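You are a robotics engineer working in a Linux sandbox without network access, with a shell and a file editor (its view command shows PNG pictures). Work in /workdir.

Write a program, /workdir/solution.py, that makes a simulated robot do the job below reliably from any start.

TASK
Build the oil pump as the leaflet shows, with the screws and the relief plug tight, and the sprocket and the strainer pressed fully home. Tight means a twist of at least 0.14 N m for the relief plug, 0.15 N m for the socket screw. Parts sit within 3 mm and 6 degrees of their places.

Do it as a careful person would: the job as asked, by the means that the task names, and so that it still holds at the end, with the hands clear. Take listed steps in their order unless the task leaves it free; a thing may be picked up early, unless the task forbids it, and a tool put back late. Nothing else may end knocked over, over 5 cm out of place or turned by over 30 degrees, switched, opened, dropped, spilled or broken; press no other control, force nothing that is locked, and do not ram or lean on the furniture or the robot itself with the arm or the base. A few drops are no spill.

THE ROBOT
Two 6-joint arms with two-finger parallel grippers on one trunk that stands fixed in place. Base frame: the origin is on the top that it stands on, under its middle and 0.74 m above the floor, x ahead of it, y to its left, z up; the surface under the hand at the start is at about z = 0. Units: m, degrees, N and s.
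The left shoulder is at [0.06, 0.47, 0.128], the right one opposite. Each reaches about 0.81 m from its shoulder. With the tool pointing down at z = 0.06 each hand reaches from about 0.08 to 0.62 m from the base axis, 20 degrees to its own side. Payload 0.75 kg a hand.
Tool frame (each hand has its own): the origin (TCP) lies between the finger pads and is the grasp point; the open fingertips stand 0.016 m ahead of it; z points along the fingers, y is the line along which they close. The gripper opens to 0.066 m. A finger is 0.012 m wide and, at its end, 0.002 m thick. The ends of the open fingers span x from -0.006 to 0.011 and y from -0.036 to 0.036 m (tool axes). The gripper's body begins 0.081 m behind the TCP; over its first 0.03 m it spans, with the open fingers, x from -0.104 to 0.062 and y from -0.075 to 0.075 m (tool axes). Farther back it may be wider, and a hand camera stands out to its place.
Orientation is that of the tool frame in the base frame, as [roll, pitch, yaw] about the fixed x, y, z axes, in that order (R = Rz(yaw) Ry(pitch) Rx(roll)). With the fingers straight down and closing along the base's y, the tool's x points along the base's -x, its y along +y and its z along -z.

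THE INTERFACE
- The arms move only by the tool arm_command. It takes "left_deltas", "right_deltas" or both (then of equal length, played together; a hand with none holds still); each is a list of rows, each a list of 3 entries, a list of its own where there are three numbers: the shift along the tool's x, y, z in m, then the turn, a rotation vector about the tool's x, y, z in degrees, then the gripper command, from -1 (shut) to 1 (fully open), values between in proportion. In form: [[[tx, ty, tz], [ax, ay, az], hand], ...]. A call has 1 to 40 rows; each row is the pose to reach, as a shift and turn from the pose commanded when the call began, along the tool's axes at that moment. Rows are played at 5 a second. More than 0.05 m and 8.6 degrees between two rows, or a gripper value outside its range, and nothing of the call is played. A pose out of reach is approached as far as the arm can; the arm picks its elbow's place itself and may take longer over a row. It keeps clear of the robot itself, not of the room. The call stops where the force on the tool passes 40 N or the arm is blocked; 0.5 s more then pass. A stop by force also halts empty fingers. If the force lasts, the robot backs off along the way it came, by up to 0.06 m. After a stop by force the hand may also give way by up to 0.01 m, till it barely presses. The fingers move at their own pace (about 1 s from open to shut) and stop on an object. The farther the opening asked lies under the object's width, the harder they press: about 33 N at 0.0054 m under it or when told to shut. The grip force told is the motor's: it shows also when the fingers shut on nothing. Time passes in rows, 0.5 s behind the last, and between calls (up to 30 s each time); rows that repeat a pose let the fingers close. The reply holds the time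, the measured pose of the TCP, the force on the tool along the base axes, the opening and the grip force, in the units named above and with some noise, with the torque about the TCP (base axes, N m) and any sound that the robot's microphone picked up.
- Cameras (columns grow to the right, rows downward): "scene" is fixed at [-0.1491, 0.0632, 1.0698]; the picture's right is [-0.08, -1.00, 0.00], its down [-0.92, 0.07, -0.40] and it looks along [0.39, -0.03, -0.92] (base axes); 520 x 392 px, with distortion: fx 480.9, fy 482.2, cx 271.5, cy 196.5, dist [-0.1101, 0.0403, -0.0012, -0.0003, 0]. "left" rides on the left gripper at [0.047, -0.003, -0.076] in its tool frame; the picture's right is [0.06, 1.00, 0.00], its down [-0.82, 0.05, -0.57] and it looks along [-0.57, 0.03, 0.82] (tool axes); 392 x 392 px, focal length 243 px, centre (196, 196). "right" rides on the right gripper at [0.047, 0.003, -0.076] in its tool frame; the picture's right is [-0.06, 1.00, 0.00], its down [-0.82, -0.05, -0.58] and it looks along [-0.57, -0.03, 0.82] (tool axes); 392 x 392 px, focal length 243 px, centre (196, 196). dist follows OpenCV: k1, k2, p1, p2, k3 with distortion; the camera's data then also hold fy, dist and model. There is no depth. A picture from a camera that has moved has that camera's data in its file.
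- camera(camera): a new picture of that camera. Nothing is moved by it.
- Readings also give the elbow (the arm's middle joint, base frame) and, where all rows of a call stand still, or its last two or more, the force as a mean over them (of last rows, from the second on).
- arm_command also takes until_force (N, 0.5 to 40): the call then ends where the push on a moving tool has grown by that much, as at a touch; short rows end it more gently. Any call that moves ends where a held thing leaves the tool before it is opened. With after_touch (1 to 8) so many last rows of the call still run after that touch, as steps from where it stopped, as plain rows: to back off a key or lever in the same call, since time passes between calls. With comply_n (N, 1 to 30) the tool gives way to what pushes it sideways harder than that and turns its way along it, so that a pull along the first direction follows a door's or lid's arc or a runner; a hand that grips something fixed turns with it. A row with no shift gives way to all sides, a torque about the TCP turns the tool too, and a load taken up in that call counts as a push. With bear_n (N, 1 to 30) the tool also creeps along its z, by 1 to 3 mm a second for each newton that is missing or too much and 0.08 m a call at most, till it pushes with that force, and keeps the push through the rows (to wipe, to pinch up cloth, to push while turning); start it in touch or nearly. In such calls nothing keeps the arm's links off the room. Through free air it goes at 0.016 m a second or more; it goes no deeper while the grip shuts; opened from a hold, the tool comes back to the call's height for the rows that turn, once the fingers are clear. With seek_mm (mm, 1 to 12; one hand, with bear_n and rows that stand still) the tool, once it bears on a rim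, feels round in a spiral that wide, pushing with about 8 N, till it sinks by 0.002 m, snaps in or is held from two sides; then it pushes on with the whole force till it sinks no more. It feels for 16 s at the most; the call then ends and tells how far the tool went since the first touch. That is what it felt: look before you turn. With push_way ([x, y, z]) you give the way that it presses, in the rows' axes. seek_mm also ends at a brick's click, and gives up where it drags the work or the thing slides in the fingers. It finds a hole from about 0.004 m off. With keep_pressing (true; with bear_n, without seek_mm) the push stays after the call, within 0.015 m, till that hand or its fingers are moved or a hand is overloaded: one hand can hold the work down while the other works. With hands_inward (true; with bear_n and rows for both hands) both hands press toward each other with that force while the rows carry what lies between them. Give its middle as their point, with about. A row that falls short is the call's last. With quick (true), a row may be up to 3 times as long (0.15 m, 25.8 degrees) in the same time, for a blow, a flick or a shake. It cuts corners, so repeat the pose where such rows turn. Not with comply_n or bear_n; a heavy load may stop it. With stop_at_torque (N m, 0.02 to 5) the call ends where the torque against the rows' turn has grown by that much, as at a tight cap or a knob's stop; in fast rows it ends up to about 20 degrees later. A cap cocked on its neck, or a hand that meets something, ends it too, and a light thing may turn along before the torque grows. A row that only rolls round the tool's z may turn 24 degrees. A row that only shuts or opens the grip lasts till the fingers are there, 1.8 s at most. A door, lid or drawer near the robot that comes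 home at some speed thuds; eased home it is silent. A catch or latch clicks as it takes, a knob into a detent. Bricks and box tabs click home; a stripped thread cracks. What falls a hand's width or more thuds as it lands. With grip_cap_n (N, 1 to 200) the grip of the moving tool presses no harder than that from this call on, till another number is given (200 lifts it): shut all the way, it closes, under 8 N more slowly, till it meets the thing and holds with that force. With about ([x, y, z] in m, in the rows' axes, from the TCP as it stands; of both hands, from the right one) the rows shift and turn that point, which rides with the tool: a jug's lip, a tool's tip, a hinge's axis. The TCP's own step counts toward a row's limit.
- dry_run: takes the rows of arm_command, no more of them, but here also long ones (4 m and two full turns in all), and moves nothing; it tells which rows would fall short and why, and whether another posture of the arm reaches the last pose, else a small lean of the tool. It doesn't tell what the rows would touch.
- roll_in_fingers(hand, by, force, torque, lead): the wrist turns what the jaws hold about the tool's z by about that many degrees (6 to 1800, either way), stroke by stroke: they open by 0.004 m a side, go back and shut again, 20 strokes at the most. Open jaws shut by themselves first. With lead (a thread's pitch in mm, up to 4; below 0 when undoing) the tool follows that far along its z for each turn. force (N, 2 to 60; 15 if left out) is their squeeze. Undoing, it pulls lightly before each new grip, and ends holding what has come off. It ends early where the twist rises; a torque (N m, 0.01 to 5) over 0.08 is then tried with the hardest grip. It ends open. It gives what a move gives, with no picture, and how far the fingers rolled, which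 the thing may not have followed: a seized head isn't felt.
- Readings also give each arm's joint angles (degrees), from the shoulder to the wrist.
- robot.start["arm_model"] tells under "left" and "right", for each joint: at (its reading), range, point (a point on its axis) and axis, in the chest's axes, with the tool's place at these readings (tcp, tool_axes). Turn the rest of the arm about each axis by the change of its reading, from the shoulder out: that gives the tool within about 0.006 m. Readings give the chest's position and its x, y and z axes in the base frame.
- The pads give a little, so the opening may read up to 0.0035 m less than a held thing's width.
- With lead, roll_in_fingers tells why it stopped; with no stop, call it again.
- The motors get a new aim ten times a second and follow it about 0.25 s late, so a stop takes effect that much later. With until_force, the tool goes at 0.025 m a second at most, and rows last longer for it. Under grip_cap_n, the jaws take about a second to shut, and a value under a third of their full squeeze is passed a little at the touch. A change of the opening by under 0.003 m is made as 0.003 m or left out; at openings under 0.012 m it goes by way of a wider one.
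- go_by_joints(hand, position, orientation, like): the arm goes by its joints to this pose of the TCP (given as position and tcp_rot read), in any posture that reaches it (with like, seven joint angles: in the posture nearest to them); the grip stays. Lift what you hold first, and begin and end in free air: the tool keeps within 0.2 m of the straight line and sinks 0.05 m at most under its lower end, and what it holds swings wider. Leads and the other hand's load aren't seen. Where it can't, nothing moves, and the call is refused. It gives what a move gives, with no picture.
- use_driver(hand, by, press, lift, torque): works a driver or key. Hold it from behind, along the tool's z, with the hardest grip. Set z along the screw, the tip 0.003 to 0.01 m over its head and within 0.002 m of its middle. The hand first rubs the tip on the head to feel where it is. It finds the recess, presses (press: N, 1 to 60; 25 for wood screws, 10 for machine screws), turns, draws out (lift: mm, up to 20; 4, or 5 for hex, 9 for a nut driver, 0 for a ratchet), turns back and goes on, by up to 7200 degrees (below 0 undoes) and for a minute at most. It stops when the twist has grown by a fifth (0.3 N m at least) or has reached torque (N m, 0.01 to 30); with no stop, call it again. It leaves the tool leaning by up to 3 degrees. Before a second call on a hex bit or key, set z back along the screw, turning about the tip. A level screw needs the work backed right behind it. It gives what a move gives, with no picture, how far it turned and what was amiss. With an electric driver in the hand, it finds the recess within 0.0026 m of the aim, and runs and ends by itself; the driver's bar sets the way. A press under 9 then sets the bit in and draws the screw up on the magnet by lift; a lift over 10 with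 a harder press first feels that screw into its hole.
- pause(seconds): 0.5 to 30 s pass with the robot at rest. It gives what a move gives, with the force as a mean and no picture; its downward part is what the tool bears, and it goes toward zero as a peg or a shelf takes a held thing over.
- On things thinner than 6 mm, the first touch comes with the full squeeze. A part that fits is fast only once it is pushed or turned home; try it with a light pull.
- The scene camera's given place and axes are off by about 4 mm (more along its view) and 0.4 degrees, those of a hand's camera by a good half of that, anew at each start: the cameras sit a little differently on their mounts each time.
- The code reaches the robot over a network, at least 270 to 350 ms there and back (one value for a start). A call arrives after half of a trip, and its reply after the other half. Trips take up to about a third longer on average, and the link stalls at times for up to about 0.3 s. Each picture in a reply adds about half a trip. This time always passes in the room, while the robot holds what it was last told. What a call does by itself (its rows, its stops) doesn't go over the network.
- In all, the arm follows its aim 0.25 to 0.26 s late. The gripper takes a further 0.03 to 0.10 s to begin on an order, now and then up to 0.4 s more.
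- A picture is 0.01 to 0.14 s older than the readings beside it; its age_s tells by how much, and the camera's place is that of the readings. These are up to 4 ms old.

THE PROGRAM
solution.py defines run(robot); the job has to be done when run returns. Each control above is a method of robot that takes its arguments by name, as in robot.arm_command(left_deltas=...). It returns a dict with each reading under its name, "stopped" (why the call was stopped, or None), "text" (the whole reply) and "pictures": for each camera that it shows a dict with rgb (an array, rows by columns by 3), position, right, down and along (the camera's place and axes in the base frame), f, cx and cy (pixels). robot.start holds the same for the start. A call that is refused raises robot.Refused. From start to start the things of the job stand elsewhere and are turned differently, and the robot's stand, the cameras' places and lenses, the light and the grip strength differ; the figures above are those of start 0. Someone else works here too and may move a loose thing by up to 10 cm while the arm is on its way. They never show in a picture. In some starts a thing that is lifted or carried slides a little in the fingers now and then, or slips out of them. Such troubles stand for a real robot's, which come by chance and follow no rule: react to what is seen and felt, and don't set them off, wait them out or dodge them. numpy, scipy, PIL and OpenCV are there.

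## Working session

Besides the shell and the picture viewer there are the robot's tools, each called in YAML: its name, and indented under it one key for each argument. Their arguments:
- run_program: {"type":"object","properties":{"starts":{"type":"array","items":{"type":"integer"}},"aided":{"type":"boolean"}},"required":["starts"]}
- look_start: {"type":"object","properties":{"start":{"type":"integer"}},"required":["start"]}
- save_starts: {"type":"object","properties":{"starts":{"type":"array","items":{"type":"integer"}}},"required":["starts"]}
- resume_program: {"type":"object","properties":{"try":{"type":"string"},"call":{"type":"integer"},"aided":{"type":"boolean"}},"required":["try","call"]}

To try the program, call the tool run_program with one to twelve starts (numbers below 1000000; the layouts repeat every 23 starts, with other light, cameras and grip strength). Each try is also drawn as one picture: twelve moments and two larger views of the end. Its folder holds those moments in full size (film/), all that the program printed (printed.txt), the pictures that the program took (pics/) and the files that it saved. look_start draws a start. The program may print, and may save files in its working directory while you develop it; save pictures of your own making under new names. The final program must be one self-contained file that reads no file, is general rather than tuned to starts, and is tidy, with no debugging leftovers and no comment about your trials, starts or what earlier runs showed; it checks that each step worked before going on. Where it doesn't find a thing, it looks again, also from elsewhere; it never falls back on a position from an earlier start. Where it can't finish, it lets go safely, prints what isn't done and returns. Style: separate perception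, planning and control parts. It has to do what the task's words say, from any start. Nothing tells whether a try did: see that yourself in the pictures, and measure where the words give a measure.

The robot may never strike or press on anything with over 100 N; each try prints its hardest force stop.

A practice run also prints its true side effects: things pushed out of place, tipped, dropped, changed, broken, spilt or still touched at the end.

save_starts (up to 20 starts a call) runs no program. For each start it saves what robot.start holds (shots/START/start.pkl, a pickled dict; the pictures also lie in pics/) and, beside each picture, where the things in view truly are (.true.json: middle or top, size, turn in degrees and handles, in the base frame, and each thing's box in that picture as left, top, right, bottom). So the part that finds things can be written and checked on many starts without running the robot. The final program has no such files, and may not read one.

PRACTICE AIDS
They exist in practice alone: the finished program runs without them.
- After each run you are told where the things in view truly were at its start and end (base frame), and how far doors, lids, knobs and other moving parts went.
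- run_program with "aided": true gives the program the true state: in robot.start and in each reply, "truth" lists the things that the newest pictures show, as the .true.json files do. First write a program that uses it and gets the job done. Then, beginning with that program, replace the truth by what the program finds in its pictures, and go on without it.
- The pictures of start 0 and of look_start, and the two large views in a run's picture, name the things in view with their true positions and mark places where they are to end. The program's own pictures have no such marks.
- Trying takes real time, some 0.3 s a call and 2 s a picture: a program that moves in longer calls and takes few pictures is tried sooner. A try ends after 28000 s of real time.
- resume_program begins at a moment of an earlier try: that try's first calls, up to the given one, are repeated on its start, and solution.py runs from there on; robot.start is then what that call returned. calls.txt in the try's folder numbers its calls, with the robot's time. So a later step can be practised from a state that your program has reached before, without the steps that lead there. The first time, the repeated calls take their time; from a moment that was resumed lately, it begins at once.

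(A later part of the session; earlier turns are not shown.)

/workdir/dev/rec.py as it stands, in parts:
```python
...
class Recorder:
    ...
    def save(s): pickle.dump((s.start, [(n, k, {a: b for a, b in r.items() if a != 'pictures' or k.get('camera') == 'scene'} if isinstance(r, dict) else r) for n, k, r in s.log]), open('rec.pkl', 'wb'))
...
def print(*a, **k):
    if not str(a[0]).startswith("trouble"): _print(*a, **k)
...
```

```bash
cd /workdir; cp solution.py tmp/solution_068.py; rm -rf tmp/src_068; cp -r src tmp/src_068
```

```text
(no output)
```

run_program:
  starts: [170,171,172,173,174,175,176,177,178,179,180,181]

```text
start 170: the program ran to its end; ended at 1795 s after 912 calls; force stops 0; side effects: none; picture: runs/068_start170/film.png
truly, at the start (base frame, m): idler pin middle [0.3, 0.295, 0.023], turned -90.0 degrees; drive gear middle [0.3, 0.349, 0.05], turned -90.0 degrees; idler gear middle [0.195, 0.49, 0.012], turned -65.0 degrees; relief piston middle [0.275, -0.104, 0.015], turned -90.0 degrees; relief spring middle [0.275, -0.14, 0.015], turned -90.0 degrees; pump cover middle [0.373, 0.47, 0.014], turned -86.0 degrees; shaft seal middle [0.229, -0.233, 0.005], turned -94.0 degrees; relief plug middle [0.225, -0.178, 0.019], turned -90.0 degrees; chain sprocket middle [0.292, -0.307, 0.009], turned -117.0 degrees; oil strainer middle [0.21, 0.35, 0.044], turned -90.0 degrees; socket screw middle [0.207, -0.14, 0.018], turned -90.0 degrees; socket screw middle [0.207, -0.104, 0.018], turned -90.0 degrees; socket screw middle [0.241, -0.14, 0.018], turned -90.0 degrees; socket screw middle [0.241, -0.104, 0.018], turned -90.0 degrees; hex key middle [0.307, -0.178, 0.07], turned -90.0 degrees; leaflet middle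 [0.469, 0.099, 0.133], turned -83.0 degrees
truly, at the end (base frame, m): drive gear middle [0.255, 0.11, 0.06], turned -120.0 degrees; pump cover middle [0.255, 0.095, 0.066], turned -90.0 degrees; relief plug middle [0.255, 0.017, 0.068], turned 61.0 degrees; chain sprocket middle [0.255, 0.111, 0.098], turned -165.0 degrees; oil strainer middle [0.255, 0.173, 0.078], turned -105.0 degrees; socket screw middle [0.226, 0.14, 0.056], turned -64.0 degrees; socket screw middle [0.284, 0.05, 0.056], turned -83.0 degrees; socket screw middle [0.226, 0.05, 0.056], turned 162.0 degrees; hex key middle [0.307, -0.178, 0.07], turned -90.0 degrees; leaflet middle [0.469, 0.099, 0.133], turned -83.0 degrees
The relief plug is tightened with 0.44 N m.
The screw 1 is tightened with 0.32 N m.
The screw 2 is tightened with 0.29 N m.
The screw 3 is tightened with 0.28 N m.
The screw 4 is tightened with 0.30 N m.
The oil pump is built.

start 171: the program ran to its end; ended at 1856 s after 936 calls; force stops 1, the hardest at 40 N; side effects: none; picture: runs/068_start171/film.png
truly, at the start (base frame, m): idler pin middle [0.3, 0.295, 0.023], turned -90.0 degrees; drive gear middle [0.3, 0.349, 0.05], turned -90.0 degrees; relief piston middle [0.275, -0.104, 0.015], turned -90.0 degrees; relief spring middle [0.275, -0.14, 0.015], turned -90.0 degrees; pump cover middle [0.359, 0.479, 0.014], turned -105.0 degrees; shaft seal middle [0.049, -0.214, 0.005], turned -100.0 degrees; relief plug middle [0.225, -0.178, 0.019], turned -90.0 degrees; chain sprocket middle [0.368, -0.254, 0.009], turned -99.0 degrees; oil strainer middle [0.21, 0.35, 0.044], turned -90.0 degrees; socket screw middle [0.207, -0.14, 0.018], turned -90.0 degrees; socket screw middle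 [0.207, -0.104, 0.018], turned -90.0 degrees; socket screw middle [0.241, -0.14, 0.018], turned -90.0 degrees; socket screw middle [0.241, -0.104, 0.018], turned -90.0 degrees; hex key middle [0.307, -0.178, 0.07], turned -90.0 degrees; leaflet middle [0.526, 0.022, 0.133], turned -91.0 degrees
truly, at the end (base frame, m): drive gear middle [0.255, 0.11, 0.06], turned -121.0 degrees; pump cover middle [0.255, 0.094, 0.066], turned -90.0 degrees; relief plug middle [0.255, 0.017, 0.068], turned 105.0 degrees; chain sprocket middle [0.255, 0.111, 0.098], turned -145.0 degrees; oil strainer middle [0.255, 0.173, 0.078], turned -105.0 degrees; socket screw middle [0.226, 0.14, 0.056], turned -49.0 degrees; socket screw middle [0.284, 0.14, 0.056], turned 70.0 degrees; socket screw middle [0.284, 0.05, 0.056], turned 41.0 degrees; socket screw middle [0.226, 0.05, 0.056], turned -161.0 degrees; hex key middle [0.307, -0.178, 0.07], turned -90.0 degrees
trouble: the right arm was stopped: stopped in row 8 (right hand): the force on the tool passed its limit at 40 N (the readings are from after the stop); the commanded pose is now the measured one
The relief plug is tightened with 0.35 N m.
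The screw 1 is tightened with 0.25 N m.
The screw 2 is tightened with 0.27 N m.
The screw 3 is tightened with 0.23 N m.
The screw 4 is tightened with 0.28 N m.
The oil pump is built.

start 172: the program ran to its end; ended at 2284 s after 1322 calls; force stops 2, the hardest at 41 N; side effects: none; picture: runs/068_start172/film.png
truly, at the start (base frame, m): idler pin middle [0.25, 0.245, 0.023], turned -90.0 degrees; drive gear middle [0.25, 0.299, 0.05], turned -90.0 degrees; idler gear middle [0.081, 0.341, 0.012], turned -53.0 degrees; relief piston middle [0.225, -0.154, 0.015], turned -90.0 degrees; relief spring middle [0.225, -0.19, 0.015], turned -90.0 degrees; pump cover middle [0.367, 0.373, 0.014], turned -126.0 degrees; shaft seal middle [0.103, -0.206, 0.005], turned -120.0 degrees; relief plug middle [0.175, -0.228, 0.019], turned -90.0 degrees; chain sprocket middle [0.245, -0.343, 0.009], turned -104.0 degrees; oil strainer middle [0.16, 0.3, 0.044], turned -90.0 degrees; socket screw middle [0.157, -0.19, 0.018], turned -90.0 degrees; socket screw middle [0.157, -0.154, 0.018], turned -90.0 degrees; socket screw middle [0.191, -0.19, 0.018], turned -90.0 degrees; socket screw middle [0.191, -0.154, 0.018], turned -90.0 degrees; hex key middle [0.257, -0.228, 0.07], turned -90.0 degrees; leaflet middle [0.46, 0.018, 0.133], turned -106.0 degrees
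truly, at the end (base frame, m): drive gear middle [0.205, 0.061, 0.06], turned -121.0 degrees; pump cover middle [0.205, 0.045, 0.066], turned -90.0 degrees; relief plug middle [0.205, -0.033, 0.068], turned -160.0 degrees; chain sprocket middle [0.205, 0.061, 0.098], turned -100.0 degrees; oil strainer middle [0.205, 0.123, 0.078], turned -91.0 degrees; socket screw middle [0.176, 0.09, 0.056], turned 51.0 degrees; socket screw middle [0.234, 0.09, 0.056], turned -44.0 degrees; socket screw middle [0.234, 0.0, 0.056], turned -23.0 degrees; socket screw middle [0.176, 0.0, 0.056], turned -151.0 degrees; hex key middle [0.257, -0.228, 0.07], turned -90.0 degrees
trouble: the left arm was stopped: a pose is out of its reach
trouble: the left arm was stopped: a pose is out of its reach
trouble: the left arm was stopped: a pose is out of its reach
trouble: the left arm was stopped: a pose is out of its reach
The relief plug is tightened with 0.26 N m.
The screw 1 is tightened with 0.29 N m.
The screw 2 is tightened with 0.26 N m.
The screw 3 is tightened with 0.25 N m.
The screw 4 is tightened with 0.25 N m.
trouble: the left arm was stopped: stopped in row 3 (left hand): the force on the tool passed its limit at 41 N (the readings are from after the stop); the commanded pose is now the measured one
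The oil pump is built.

start 173: the program ran to its end; ended at 1946 s after 956 calls; force stops 0; side effects: none; picture: runs/068_start173/film.png
truly, at the start (base frame, m): idler pin middle [0.3, 0.295, 0.023], turned -90.0 degrees; drive gear middle [0.3, 0.349, 0.05], turned -90.0 degrees; idler gear middle [0.3, 0.475, 0.012], turned -99.0 degrees; relief piston middle [0.275, -0.104, 0.015], turned -90.0 degrees; relief spring middle [0.275, -0.14, 0.015], turned -90.0 degrees; pump cover middle [0.404, 0.431, 0.014], turned -122.0 degrees; shaft seal middle [0.111, -0.249, 0.005], turned -117.0 degrees; relief plug middle [0.225, -0.178, 0.019], turned -90.0 degrees; chain sprocket middle [0.249, -0.29, 0.009], turned -113.0 degrees; oil strainer middle [0.21, 0.35, 0.044], turned -90.0 degrees; socket screw middle [0.207, -0.14, 0.018], turned -90.0 degrees; socket screw middle [0.207, -0.104, 0.018], turned -90.0 degrees; socket screw middle [0.241, -0.14, 0.018], turned -90.0 degrees; socket screw middle [0.241, -0.104, 0.018], turned -90.0 degrees; hex key middle [0.307, -0.178, 0.07], turned -90.0 degrees; leaflet middle [0.528, 0.099, 0.133], turned -104.0 degrees
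truly, at the end (base frame, m): drive gear middle [0.255, 0.111, 0.06], turned -119.0 degrees; pump cover middle [0.255, 0.095, 0.066], turned -90.0 degrees; relief plug middle [0.255, 0.017, 0.068], turned -148.0 degrees; chain sprocket middle [0.255, 0.111, 0.098], turned -150.0 degrees; oil strainer middle [0.255, 0.173, 0.078], turned -105.0 degrees; socket screw middle [0.226, 0.14, 0.056], turned -10.0 degrees; socket screw middle [0.284, 0.05, 0.056], turned -100.0 degrees; socket screw middle [0.226, 0.05, 0.056], turned -157.0 degrees; hex key middle [0.307, -0.178, 0.07], turned -90.0 degrees; leaflet middle [0.528, 0.099, 0.133], turned -104.0 degrees
The relief plug is tightened with 0.39 N m.
The screw 1 is tightened with 0.25 N m.
The screw 2 is tightened with 0.31 N m.
The screw 3 is tightened with 0.28 N m.
The screw 4 is tightened with 0.24 N m.
The oil pump is built.

start 174: the program ran to its end; ended at 1826 s after 918 calls; force stops 0; side effects: none; picture: runs/068_start174/film.png
truly, at the start (base frame, m): idler pin middle [0.3, 0.295, 0.023], turned -90.0 degrees; drive gear middle [0.3, 0.349, 0.05], turned -90.0 degrees; idler gear middle [0.062, 0.328, 0.012], turned -116.0 degrees; relief piston middle [0.275, -0.104, 0.015], turned -90.0 degrees; relief spring middle [0.275, -0.14, 0.015], turned -90.0 degrees; pump cover middle [0.274, 0.481, 0.014], turned -95.0 degrees; shaft seal middle [0.117, -0.217, 0.005], turned -101.0 degrees; relief plug middle [0.225, -0.178, 0.019], turned -90.0 degrees; chain sprocket middle [0.372, -0.307, 0.009], turned -85.0 degrees; oil strainer middle [0.21, 0.35, 0.044], turned -90.0 degrees; socket screw middle [0.207, -0.14, 0.018], turned -90.0 degrees; socket screw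 middle [0.207, -0.104, 0.018], turned -90.0 degrees; socket screw middle [0.241, -0.14, 0.018], turned -90.0 degrees; socket screw middle [0.241, -0.104, 0.018], turned -90.0 degrees; hex key middle [0.307, -0.178, 0.07], turned -90.0 degrees; leaflet middle [0.534, 0.052, 0.133], turned -81.0 degrees
truly, at the end (base frame, m): drive gear middle [0.255, 0.11, 0.06], turned -118.0 degrees; pump cover middle [0.255, 0.094, 0.066], turned -90.0 degrees; relief plug middle [0.255, 0.017, 0.068], turned -148.0 degrees; chain sprocket middle [0.255, 0.111, 0.098], turned 115.0 degrees; oil strainer middle [0.255, 0.173, 0.078], turned -105.0 degrees; socket screw middle [0.226, 0.14, 0.056], turned 6.0 degrees; socket screw middle [0.284, 0.14, 0.056], turned 49.0 degrees; socket screw middle [0.284, 0.05, 0.056], turned 36.0 degrees; socket screw middle [0.226, 0.05, 0.056], turned 142.0 degrees; hex key middle [0.307, -0.178, 0.07], turned -90.0 degrees
The relief plug is tightened with 0.29 N m.
The screw 1 is tightened with 0.33 N m.
The screw 2 is tightened with 0.31 N m.
The screw 3 is tightened with 0.36 N m.
The screw 4 is tightened with 0.26 N m.
The oil pump is built.

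start 175: the program ran to its end; ended at 1961 s after 947 calls; force stops 1, the hardest at 40 N; side effects: none; picture: runs/068_start175/film.png
truly, at the start (base frame, m): idler pin middle [0.3, 0.295, 0.023], turned -90.0 degrees; drive gear middle [0.3, 0.349, 0.05], turned -90.0 degrees; idler gear middle [0.204, 0.437, 0.012], turned -129.0 degrees; relief piston middle [0.275, -0.104, 0.015], turned -90.0 degrees; relief spring middle [0.275, -0.14, 0.015], turned -90.0 degrees; pump cover middle [0.335, 0.472, 0.014], turned -87.0 degrees; shaft seal middle [0.224, -0.269, 0.005], turned -125.0 degrees; relief plug middle [0.225, -0.178, 0.019], turned -90.0 degrees; chain sprocket middle [0.32, -0.284, 0.009], turned -73.0 degrees; oil strainer middle [0.21, 0.35, 0.044], turned -90.0 degrees; socket screw middle [0.207, -0.14, 0.018], turned -90.0 degrees; socket screw middle [0.207, -0.104, 0.018], turned -90.0 degrees; socket screw middle [0.241, -0.14, 0.018], turned -90.0 degrees; socket screw middle [0.241, -0.104, 0.018], turned -90.0 degrees; hex key middle [0.307, -0.178, 0.07], turned -90.0 degrees; leaflet middle [0.522, 0.026, 0.133], turned -86.0 degrees
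truly, at the end (base frame, m): drive gear middle [0.255, 0.111, 0.06], turned -120.0 degrees; pump cover middle [0.255, 0.094, 0.066], turned -90.0 degrees; relief plug middle [0.255, 0.017, 0.068], turned 90.0 degrees; chain sprocket middle [0.255, 0.111, 0.098], turned 175.0 degrees; oil strainer middle [0.255, 0.173, 0.078], turned -120.0 degrees; socket screw middle [0.226, 0.14, 0.056], turned -65.0 degrees; socket screw middle [0.284, 0.05, 0.056], turned 24.0 degrees; socket screw middle [0.226, 0.05, 0.056], turned 90.0 degrees; hex key middle [0.307, -0.178, 0.07], turned -90.0 degrees
trouble: the right arm was stopped: stopped in row 8 (right hand): the force on the tool passed its limit at 40 N (the readings are from after the stop); the commanded pose is now the measured one
The relief plug is tightened with 0.32 N m.
The screw 1 is tightened with 0.28 N m.
The screw 2 is tightened with 0.28 N m.
The screw 3 is tightened with 0.29 N m.
The screw 4 is tightened with 0.28 N m.
The oil pump is built.

start 176: the program ran to its end; ended at 2330 s after 1124 calls; force stops 0; side effects: none; picture: runs/068_start176/film.png
truly, at the start (base frame, m): idler pin middle [0.25, 0.245, 0.023], turned -90.0 degrees; drive gear middle [0.25, 0.3, 0.05], turned -90.0 degrees; idler gear middle [0.051, 0.302, 0.012], turned -69.0 degrees; relief piston middle [0.225, -0.154, 0.015], turned -90.0 degrees; relief spring middle [0.225, -0.19, 0.015], turned -90.0 degrees; pump cover middle [0.283, 0.411, 0.014], turned -88.0 degrees; shaft seal middle [0.106, -0.321, 0.005], turned -76.0 degrees; relief plug middle [0.175, -0.228, 0.019], turned -90.0 degrees; chain sprocket middle [0.21, -0.361, 0.009], turned -95.0 degrees; oil strainer middle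 [0.16, 0.3, 0.044], turned -90.0 degrees; hex key middle [0.257, -0.228, 0.07], turned -90.0 degrees
truly, at the end (base frame, m): drive gear middle [0.205, 0.061, 0.06], turned -120.0 degrees; pump cover middle [0.205, 0.045, 0.066], turned -90.0 degrees; relief plug middle [0.205, -0.033, 0.068], turned 179.0 degrees; chain sprocket middle [0.205, 0.061, 0.098], turned 50.0 degrees; oil strainer middle [0.205, 0.123, 0.078], turned 25.0 degrees; socket screw middle [0.176, 0.09, 0.056], turned 55.0 degrees; socket screw middle [0.234, 0.0, 0.056], turned -74.0 degrees; hex key middle [0.257, -0.228, 0.07], turned -90.0 degrees; leaflet middle [0.405, 0.043, 0.133], turned -92.0 degrees
The relief plug is tightened with 0.31 N m.
The screw 1 is tightened with 0.26 N m.
The screw 2 is tightened with 0.24 N m.
The screw 3 is tightened with 0.26 N m.
The screw 4 is tightened with 0.26 N m.
trouble: the strainer doesn't go in
The oil pump is built.

start 177: the program ran to its end; ended at 2026 s after 1019 calls; force stops 1, the hardest at 40 N; side effects: none; picture: runs/068_start177/film.png
truly, at the start (base frame, m): idler pin middle [0.3, 0.295, 0.023], turned -90.0 degrees; drive gear middle [0.3, 0.349, 0.05], turned -90.0 degrees; idler gear middle [0.186, 0.454, 0.012], turned -90.0 degrees; relief piston middle [0.275, -0.104, 0.015], turned -90.0 degrees; relief spring middle [0.275, -0.14, 0.015], turned -90.0 degrees; shaft seal middle [0.145, -0.242, 0.005], turned -64.0 degrees; relief plug middle [0.225, -0.178, 0.019], turned -90.0 degrees; chain sprocket middle [0.251, -0.312, 0.009], turned -91.0 degrees; oil strainer middle [0.21, 0.35, 0.044], turned -90.0 degrees; socket screw middle [0.207, -0.14, 0.018], turned -90.0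 degrees; socket screw middle [0.207, -0.104, 0.018], turned -90.0 degrees; socket screw middle [0.241, -0.14, 0.018], turned -90.0 degrees; socket screw middle [0.241, -0.104, 0.018], turned -90.0 degrees; hex key middle [0.307, -0.178, 0.07], turned -90.0 degrees; leaflet middle [0.499, 0.071, 0.133], turned -79.0 degrees
truly, at the end (base frame, m): pump cover middle [0.255, 0.095, 0.066], turned -90.0 degrees; dowel middle [0.224, 0.111, 0.053], turned 0.0 degrees; relief plug middle [0.255, 0.017, 0.068], turned -103.0 degrees; chain sprocket middle [0.255, 0.111, 0.098], turned -155.0 degrees; oil strainer middle [0.255, 0.173, 0.078], turned -105.0 degrees; socket screw middle [0.226, 0.14, 0.056], turned -10.0 degrees; socket screw middle [0.284, 0.05, 0.056], turned -46.0 degrees; socket screw middle [0.226, 0.05, 0.056], turned -154.0 degrees; hex key middle [0.307, -0.178, 0.07], turned -90.0 degrees; leaflet middle [0.499, 0.071, 0.133], turned -79.0 degrees
The relief plug is tightened with 0.37 N m.
The screw 1 is tightened with 0.30 N m.
The screw 2 is tightened with 0.28 N m.
The screw 3 is tightened with 0.26 N m.
The screw 4 is tightened with 0.28 N m.
trouble: the left arm was stopped: stopped in row 4 (left hand): the force on the tool passed its limit at 40 N (the readings are from after the stop); the commanded pose is now the measured one
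The oil pump is built.

start 178: the program ran to its end; ended at 1778 s after 894 calls; force stops 0; side effects: none; picture: runs/068_start178/film.png
truly, at the start (base frame, m): idler pin middle [0.3, 0.295, 0.023], turned -90.0 degrees; drive gear middle [0.3, 0.349, 0.05], turned -90.0 degrees; idler gear middle [0.067, 0.317, 0.012], turned -70.0 degrees; relief piston middle [0.275, -0.104, 0.015], turned -90.0 degrees; relief spring middle [0.275, -0.14, 0.015], turned -90.0 degrees; pump cover middle [0.283, 0.504, 0.014], turned -89.0 degrees; shaft seal middle [0.1, -0.186, 0.005], turned -114.0 degrees; relief plug middle [0.225, -0.178, 0.019], turned -90.0 degrees; chain sprocket middle [0.377, -0.267, 0.009], turned -97.0 degrees; oil strainer middle [0.21, 0.35, 0.044], turned -90.0 degrees; socket screw middle [0.207, -0.14, 0.018], turned -90.0 degrees; socket screw middle [0.207, -0.104, 0.018], turned -90.0 degrees; socket screw middle [0.241, -0.14, 0.018], turned -90.0 degrees; socket screw middle [0.241, -0.104, 0.018], turned -90.0 degrees; hex key middle [0.307, -0.178, 0.07], turned -90.0 degrees; leaflet middle [0.503, 0.145, 0.133], turned -73.0 degrees
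truly, at the end (base frame, m): drive gear middle [0.255, 0.111, 0.06], turned -118.0 degrees; pump cover middle [0.255, 0.094, 0.066], turned -90.0 degrees; relief plug middle [0.255, 0.017, 0.068], turned 13.0 degrees; chain sprocket middle [0.255, 0.111, 0.098], turned 155.0 degrees; oil strainer middle [0.255, 0.173, 0.078], turned -120.0 degrees; socket screw middle [0.226, 0.14, 0.056], turned -8.0 degrees; socket screw middle [0.284, 0.05, 0.056], turned -92.0 degrees; socket screw middle [0.226, 0.05, 0.056], turned 165.0 degrees; hex key middle [0.307, -0.178, 0.07], turned -90.0 degrees; leaflet middle [0.503, 0.145, 0.133], turned -73.0 degrees
The relief plug is tightened with 0.31 N m.
The screw 1 is tightened with 0.27 N m.
The screw 2 is tightened with 0.26 N m.
The screw 3 is tightened with 0.24 N m.
The screw 4 is tightened with 0.25 N m.
The oil pump is built.

start 179: the program ran to its end; ended at 1835 s after 902 calls; force stops 0; side effects: none; picture: runs/068_start179/film.png
truly, at the start (base frame, m): idler pin middle [0.3, 0.295, 0.023], turned -90.0 degrees; drive gear middle [0.3, 0.349, 0.05], turned -90.0 degrees; idler gear middle [0.225, 0.431, 0.012], turned -119.0 degrees; relief piston middle [0.275, -0.105, 0.015], turned -100.0 degrees; relief spring middle [0.275, -0.14, 0.015], turned -90.0 degrees; pump cover middle [0.391, 0.478, 0.014], turned -121.0 degrees; shaft seal middle [0.083, -0.229, 0.005], turned -69.0 degrees; relief plug middle [0.225, -0.178, 0.019], turned -90.0 degrees; chain sprocket middle [0.363, -0.302, 0.009], turned -70.0 degrees; oil strainer middle [0.21, 0.35, 0.044], turned -90.0 degrees; socket screw middle [0.207, -0.14, 0.018], turned -90.0 degrees; socket screw middle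 [0.207, -0.104, 0.018], turned -90.0 degrees; socket screw middle [0.241, -0.14, 0.018], turned -90.0 degrees; socket screw middle [0.241, -0.104, 0.018], turned -90.0 degrees; hex key middle [0.307, -0.178, 0.07], turned -90.0 degrees; leaflet middle [0.492, 0.127, 0.133], turned -104.0 degrees
truly, at the end (base frame, m): drive gear middle [0.255, 0.11, 0.06], turned -119.0 degrees; pump cover middle [0.255, 0.095, 0.066], turned -90.0 degrees; relief plug middle [0.255, 0.017, 0.068], turned -148.0 degrees; chain sprocket middle [0.255, 0.111, 0.098], turned 135.0 degrees; oil strainer middle [0.255, 0.173, 0.078], turned -120.0 degrees; socket screw middle [0.226, 0.14, 0.056], turned -9.0 degrees; socket screw middle [0.284, 0.05, 0.056], turned 27.0 degrees; socket screw middle [0.226, 0.05, 0.056], turned -128.0 degrees; hex key middle [0.307, -0.178, 0.07], turned -90.0 degrees; leaflet middle [0.492, 0.127, 0.133], turned -104.0 degrees
The relief plug is tightened with 0.41 N m.
The screw 1 is tightened with 0.29 N m.
The screw 2 is tightened with 0.29 N m.
The screw 3 is tightened with 0.26 N m.
The screw 4 is tightened with 0.30 N m.
The oil pump is built.

start 180: the program ran to its end; ended at 1924 s after 939 calls; force stops 0; side effects: none; picture: runs/068_start180/film.png
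truly, at the start (base frame, m): idler pin middle [0.3, 0.295, 0.023], turned -90.0 degrees; drive gear middle [0.3, 0.349, 0.05], turned -90.0 degrees; idler gear middle [0.213, 0.431, 0.012], turned -76.0 degrees; relief piston middle [0.275, -0.104, 0.015], turned -90.0 degrees; relief spring middle [0.275, -0.14, 0.015], turned -90.0 degrees; pump cover middle [0.318, 0.508, 0.014], turned -69.0 degrees; shaft seal middle [0.112, -0.218, 0.005], turned -99.0 degrees; relief plug middle [0.225, -0.178, 0.019], turned -90.0 degrees; chain sprocket middle [0.303, -0.288, 0.009], turned -94.0 degrees; oil strainer middle [0.21, 0.35, 0.044], turned -90.0 degrees; socket screw middle [0.207, -0.14, 0.018], turned -90.0 degrees; socket screw middle [0.207, -0.104, 0.018], turned -90.0 degrees; socket screw middle [0.241, -0.14, 0.018], turned -90.0 degrees; socket screw middle [0.241, -0.104, 0.018], turned -90.0 degrees; hex key middle [0.307, -0.178, 0.07], turned -90.0 degrees; leaflet middle [0.512, 0.116, 0.133], turned -97.0 degrees
truly, at the end (base frame, m): drive gear middle [0.255, 0.11, 0.06], turned -118.0 degrees; pump cover middle [0.255, 0.094, 0.066], turned -90.0 degrees; relief plug middle [0.255, 0.017, 0.068], turned 48.0 degrees; chain sprocket middle [0.255, 0.111, 0.098], turned -145.0 degrees; oil strainer middle [0.255, 0.173, 0.078], turned -105.0 degrees; socket screw middle [0.226, 0.14, 0.056], turned -64.0 degrees; socket screw middle [0.284, 0.05, 0.056], turned -115.0 degrees; socket screw middle [0.226, 0.05, 0.056], turned 162.0 degrees; hex key middle [0.307, -0.178, 0.07], turned -90.0 degrees; leaflet middle [0.512, 0.116, 0.133], turned -97.0 degrees
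The relief plug is tightened with 0.27 N m.
The screw 1 is tightened with 0.30 N m.
The screw 2 is tightened with 0.26 N m.
The screw 3 is tightened with 0.28 N m.
The screw 4 is tightened with 0.29 N m.
The oil pump is built.

start 181: the program ran to its end; ended at 1939 s after 962 calls; force stops 0; side effects: none; picture: runs/068_start181/film.png
truly, at the start (base frame, m): idler pin middle [0.3, 0.295, 0.023], turned -90.0 degrees; drive gear middle [0.3, 0.349, 0.05], turned -90.0 degrees; idler gear middle [0.277, 0.41, 0.012], turned -81.0 degrees; relief piston middle [0.275, -0.104, 0.015], turned -90.0 degrees; relief spring middle [0.275, -0.14, 0.015], turned -90.0 degrees; pump cover middle [0.403, 0.472, 0.014], turned -108.0 degrees; shaft seal middle [0.107, -0.279, 0.005], turned -90.0 degrees; relief plug middle [0.225, -0.178, 0.019], turned -90.0 degrees; chain sprocket middle [0.368, -0.287, 0.009], turned -59.0 degrees; oil strainer middle [0.21, 0.35, 0.044], turned -90.0 degrees; socket screw middle [0.207, -0.14, 0.018], turned -90.0 degrees; socket screw middle [0.207, -0.104, 0.018], turned -90.0 degrees; socket screw middle [0.241, -0.14, 0.018], turned -90.0 degrees; socket screw middle [0.241, -0.104, 0.018], turned -90.0 degrees; hex key middle [0.307, -0.178, 0.07], turned -90.0 degrees; leaflet middle [0.506, 0.15, 0.133], turned -95.0 degrees
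truly, at the end (base frame, m): drive gear middle [0.255, 0.111, 0.06], turned -120.0 degrees; pump cover middle [0.255, 0.095, 0.066], turned -90.0 degrees; relief plug middle [0.255, 0.017, 0.068], turned 62.0 degrees; chain sprocket middle [0.255, 0.111, 0.098], turned -165.0 degrees; oil strainer middle [0.255, 0.173, 0.078], turned -91.0 degrees; socket screw middle [0.226, 0.14, 0.056], turned 26.0 degrees; socket screw middle [0.284, 0.05, 0.056], turned -52.0 degrees; socket screw middle [0.226, 0.05, 0.056], turned -179.0 degrees; hex key middle [0.307, -0.178, 0.07], turned -90.0 degrees; leaflet middle [0.506, 0.15, 0.133], turned -95.0 degrees
The relief plug is tightened with 0.30 N m.
The screw 1 is tightened with 0.29 N m.
The screw 2 is tightened with 0.24 N m.
The screw 3 is tightened with 0.26 N m.
The screw 4 is tightened with 0.25 N m.
The oil pump is built.
```

```bash
cd /workdir; ls runs/068_start171 runs/068_start171/film; ls runs/068_start171/pics | wc -l; head -5 runs/068_start171/calls.txt | cut -c1-300; grep -n -i "limit\|stopp" runs/068_start17[1257]/calls.txt | cut -c1-300 | head -20
```

```text
runs/068_start171:
calls.txt
film
film.png
pics
printed.txt
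solution.py

runs/068_start171/film:
00_0s.png
01_60s.png
02_111s.png
03_180s.png
04_284s.png
05_445s.png
06_681s.png
07_840s.png
08_1038s.png
09_1277s.png
10_1572s.png
11_1856s.png
246
1 0.9 s go_by_joints
2 2.0 s go_by_joints
3 5.6 s arm_command
4 8.1 s arm_command
5 8.4 s camera
```

View /workdir/runs/068_start172/film.png

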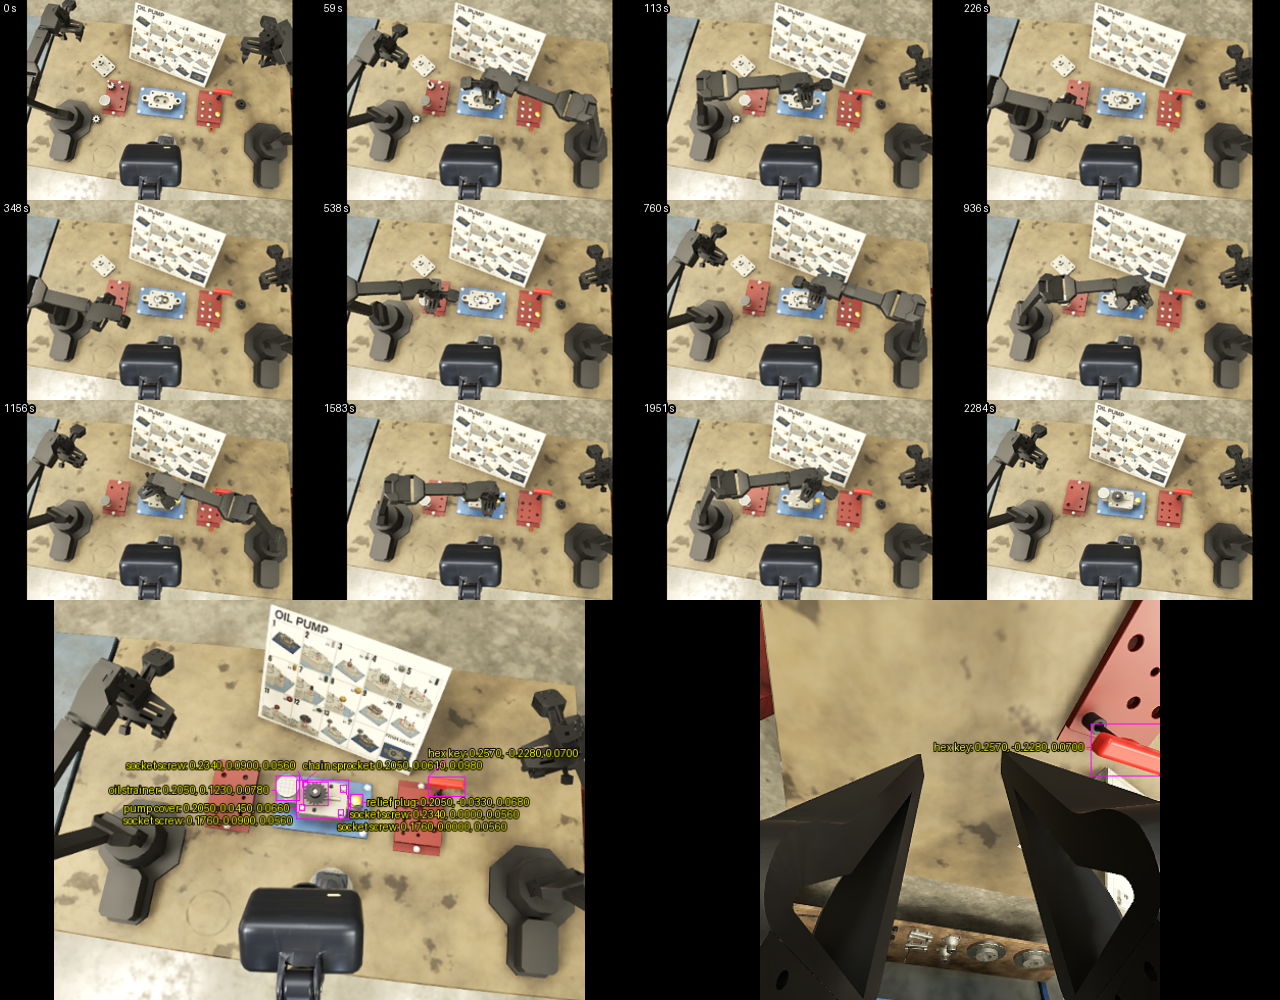

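```bash
cd /workdir; python - <<'E'
import glob,os,itertools
for d in sorted(glob.glob('runs/068_start*')):
    f=sorted(x for x in os.listdir(d+'/pics') if x.endswith('.png'))
    f.sort(key=lambda x:int(x.split('_')[0]))
    print(d[-3:],[(k[0],len(list(g))) for k,g in itertools.groupby(f,lambda x:x.split('_')[1])])
print(f[:12])
E
```

```text
170 [('l', 1), ('r', 1), ('s', 2), ('l', 6), ('r', 6), ('l', 31), ('r', 15), ('l', 15), ('r', 6), ('l', 6), ('r', 6), ('l', 12), ('r', 5), ('l', 1), ('r', 5), ('l', 5)]
171 [('l', 1), ('r', 1), ('s', 2), ('l', 6), ('r', 6), ('l', 28), ('r', 16), ('l', 15), ('r', 6), ('l', 6), ('r', 6), ('l', 14), ('r', 5), ('l', 1), ('r', 5), ('l', 5)]
172 [('l', 1), ('r', 1), ('s', 2), ('l', 6), ('r', 6), ('l', 33), ('r', 5), ('l', 1), ('r', 10), ('l', 9), ('r', 24), ('l', 12), ('r', 5), ('l', 3), ('r', 5), ('l', 6)]
173 [('l', 1), ('r', 1), ('s', 2), ('l', 6), ('r', 6), ('l', 29), ('r', 15), ('l', 15), ('r', 6), ('l', 6), ('r', 6), ('l', 13), ('r', 5), ('l', 1), ('r', 5), ('l', 6)]
174 [('l', 1), ('r', 1), ('s', 2), ('l', 6), ('r', 6), ('l', 28), ('r', 15), ('l', 15), ('r', 6), ('l', 6), ('r', 6), ('l', 12), ('r', 5), ('l', 1), ('r', 5), ('l', 6)]
175 [('l', 1), ('r', 1), ('s', 2), ('l', 6), ('r', 6), ('l', 29), ('r', 5), ('l', 1), ('r', 11), ('l', 16), ('r', 6), ('l', 8), ('r', 6), ('l', 12), ('r', 5), ('l', 1), ('r', 5), ('l', 6)]
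176 [('l', 1), ('r', 1), ('s', 2), ('l', 6), ('r', 6), ('l', 28), ('r', 15), ('l', 9), ('r', 24), ('l', 12), ('r', 5), ('l', 1), ('r', 9), ('l', 29)]
177 [('l', 1), ('r', 1), ('s', 2), ('l', 6), ('r', 6), ('l', 30), ('r', 15), ('l', 15), ('r', 6), ('l', 6), ('r', 6), ('l', 12), ('r', 5), ('l', 3), ('r', 5), ('l', 6)]
178 [('l', 1), ('r', 1), ('s', 2), ('l', 6), ('r', 6), ('l', 28), ('r', 15), ('l', 15), ('r', 6), ('l', 6), ('r', 6), ('l', 12), ('r', 5), ('l', 1), ('r', 5), ('l', 5)]
179 [('l', 1), ('r', 1), ('s', 2), ('l', 6), ('r', 6), ('l', 29), ('r', 15), ('l', 3), ('s', 1), ('l', 15), ('r', 6), ('l', 6), ('r', 6), ('l', 13), ('r', 5), ('l', 1), ('r', 5), ('l', 5)]
180 [('l', 1), ('r', 1), ('s', 2), ('l', 6), ('r', 6), ('l', 31), ('r', 5), ('l', 1), ('r', 10), ('l', 15), ('r', 6), ('l', 6), ('r', 6), ('l', 14), ('r', 5), ('l', 1), ('r', 5), ('l', 6)]
181 [('l', 1), ('r', 1), ('s', 2), ('l', 6), ('r', 6), ('l', 13), ('s', 1), ('l', 19), ('r', 15), ('l', 15), ('r', 18), ('l', 13), ('r', 5), ('l', 1), ('r', 5), ('l', 6)]
['000_left.png', '000_right.png', '000_scene.png', '006_scene.png', '010_left.png', '012_left.png', '015_left.png', '017_left.png', '020_left.png', '022_left.png', '027_right.png', '030_right.png']
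```

```bash
cd /workdir; cat > tmp/v1.py <<'E'
import glob,os,itertools,sys
from PIL import Image,ImageDraw
rows=[]
for d in sorted(glob.glob(f'runs/{sys.argv[1]}_start*')):
    f=sorted(x for x in os.listdir(d+'/pics') if x.endswith('.png') and 'scene' not in x)
    f.sort(key=lambda x:int(x.split('_')[0]))
    g=[list(x) for k,x in itertools.groupby(f,lambda x:x.split('_')[1])]
    rights=[x for x in sum(g[5:],[]) if 'right' in x]
    pick=[g[4][-1],rights[4],rights[9],g[-3][-1],g[-2][-1],g[-1][-1]]
    row=Image.new('RGB',(6*262,230))
    for k,p in enumerate(pick):
        im=Image.open(f'{d}/pics/{p}').convert('RGB').crop((50,10,342,266)).resize((262,230)); ImageDraw.Draw(im).text((3,3),d[-3:]+' '+p,fill=(255,255,0)); row.paste(im,(262*k,0))
    rows.append(row)
for n in range(0,len(rows),6):
    out=Image.new('RGB',(6*262,230*6))
    for k,r in enumerate(rows[n:n+6]): out.paste(r,(0,230*k))
    out.save(f'tmp/v{n//6}.png')
E
python tmp/v1.py 068
```

```text
(no output)
```

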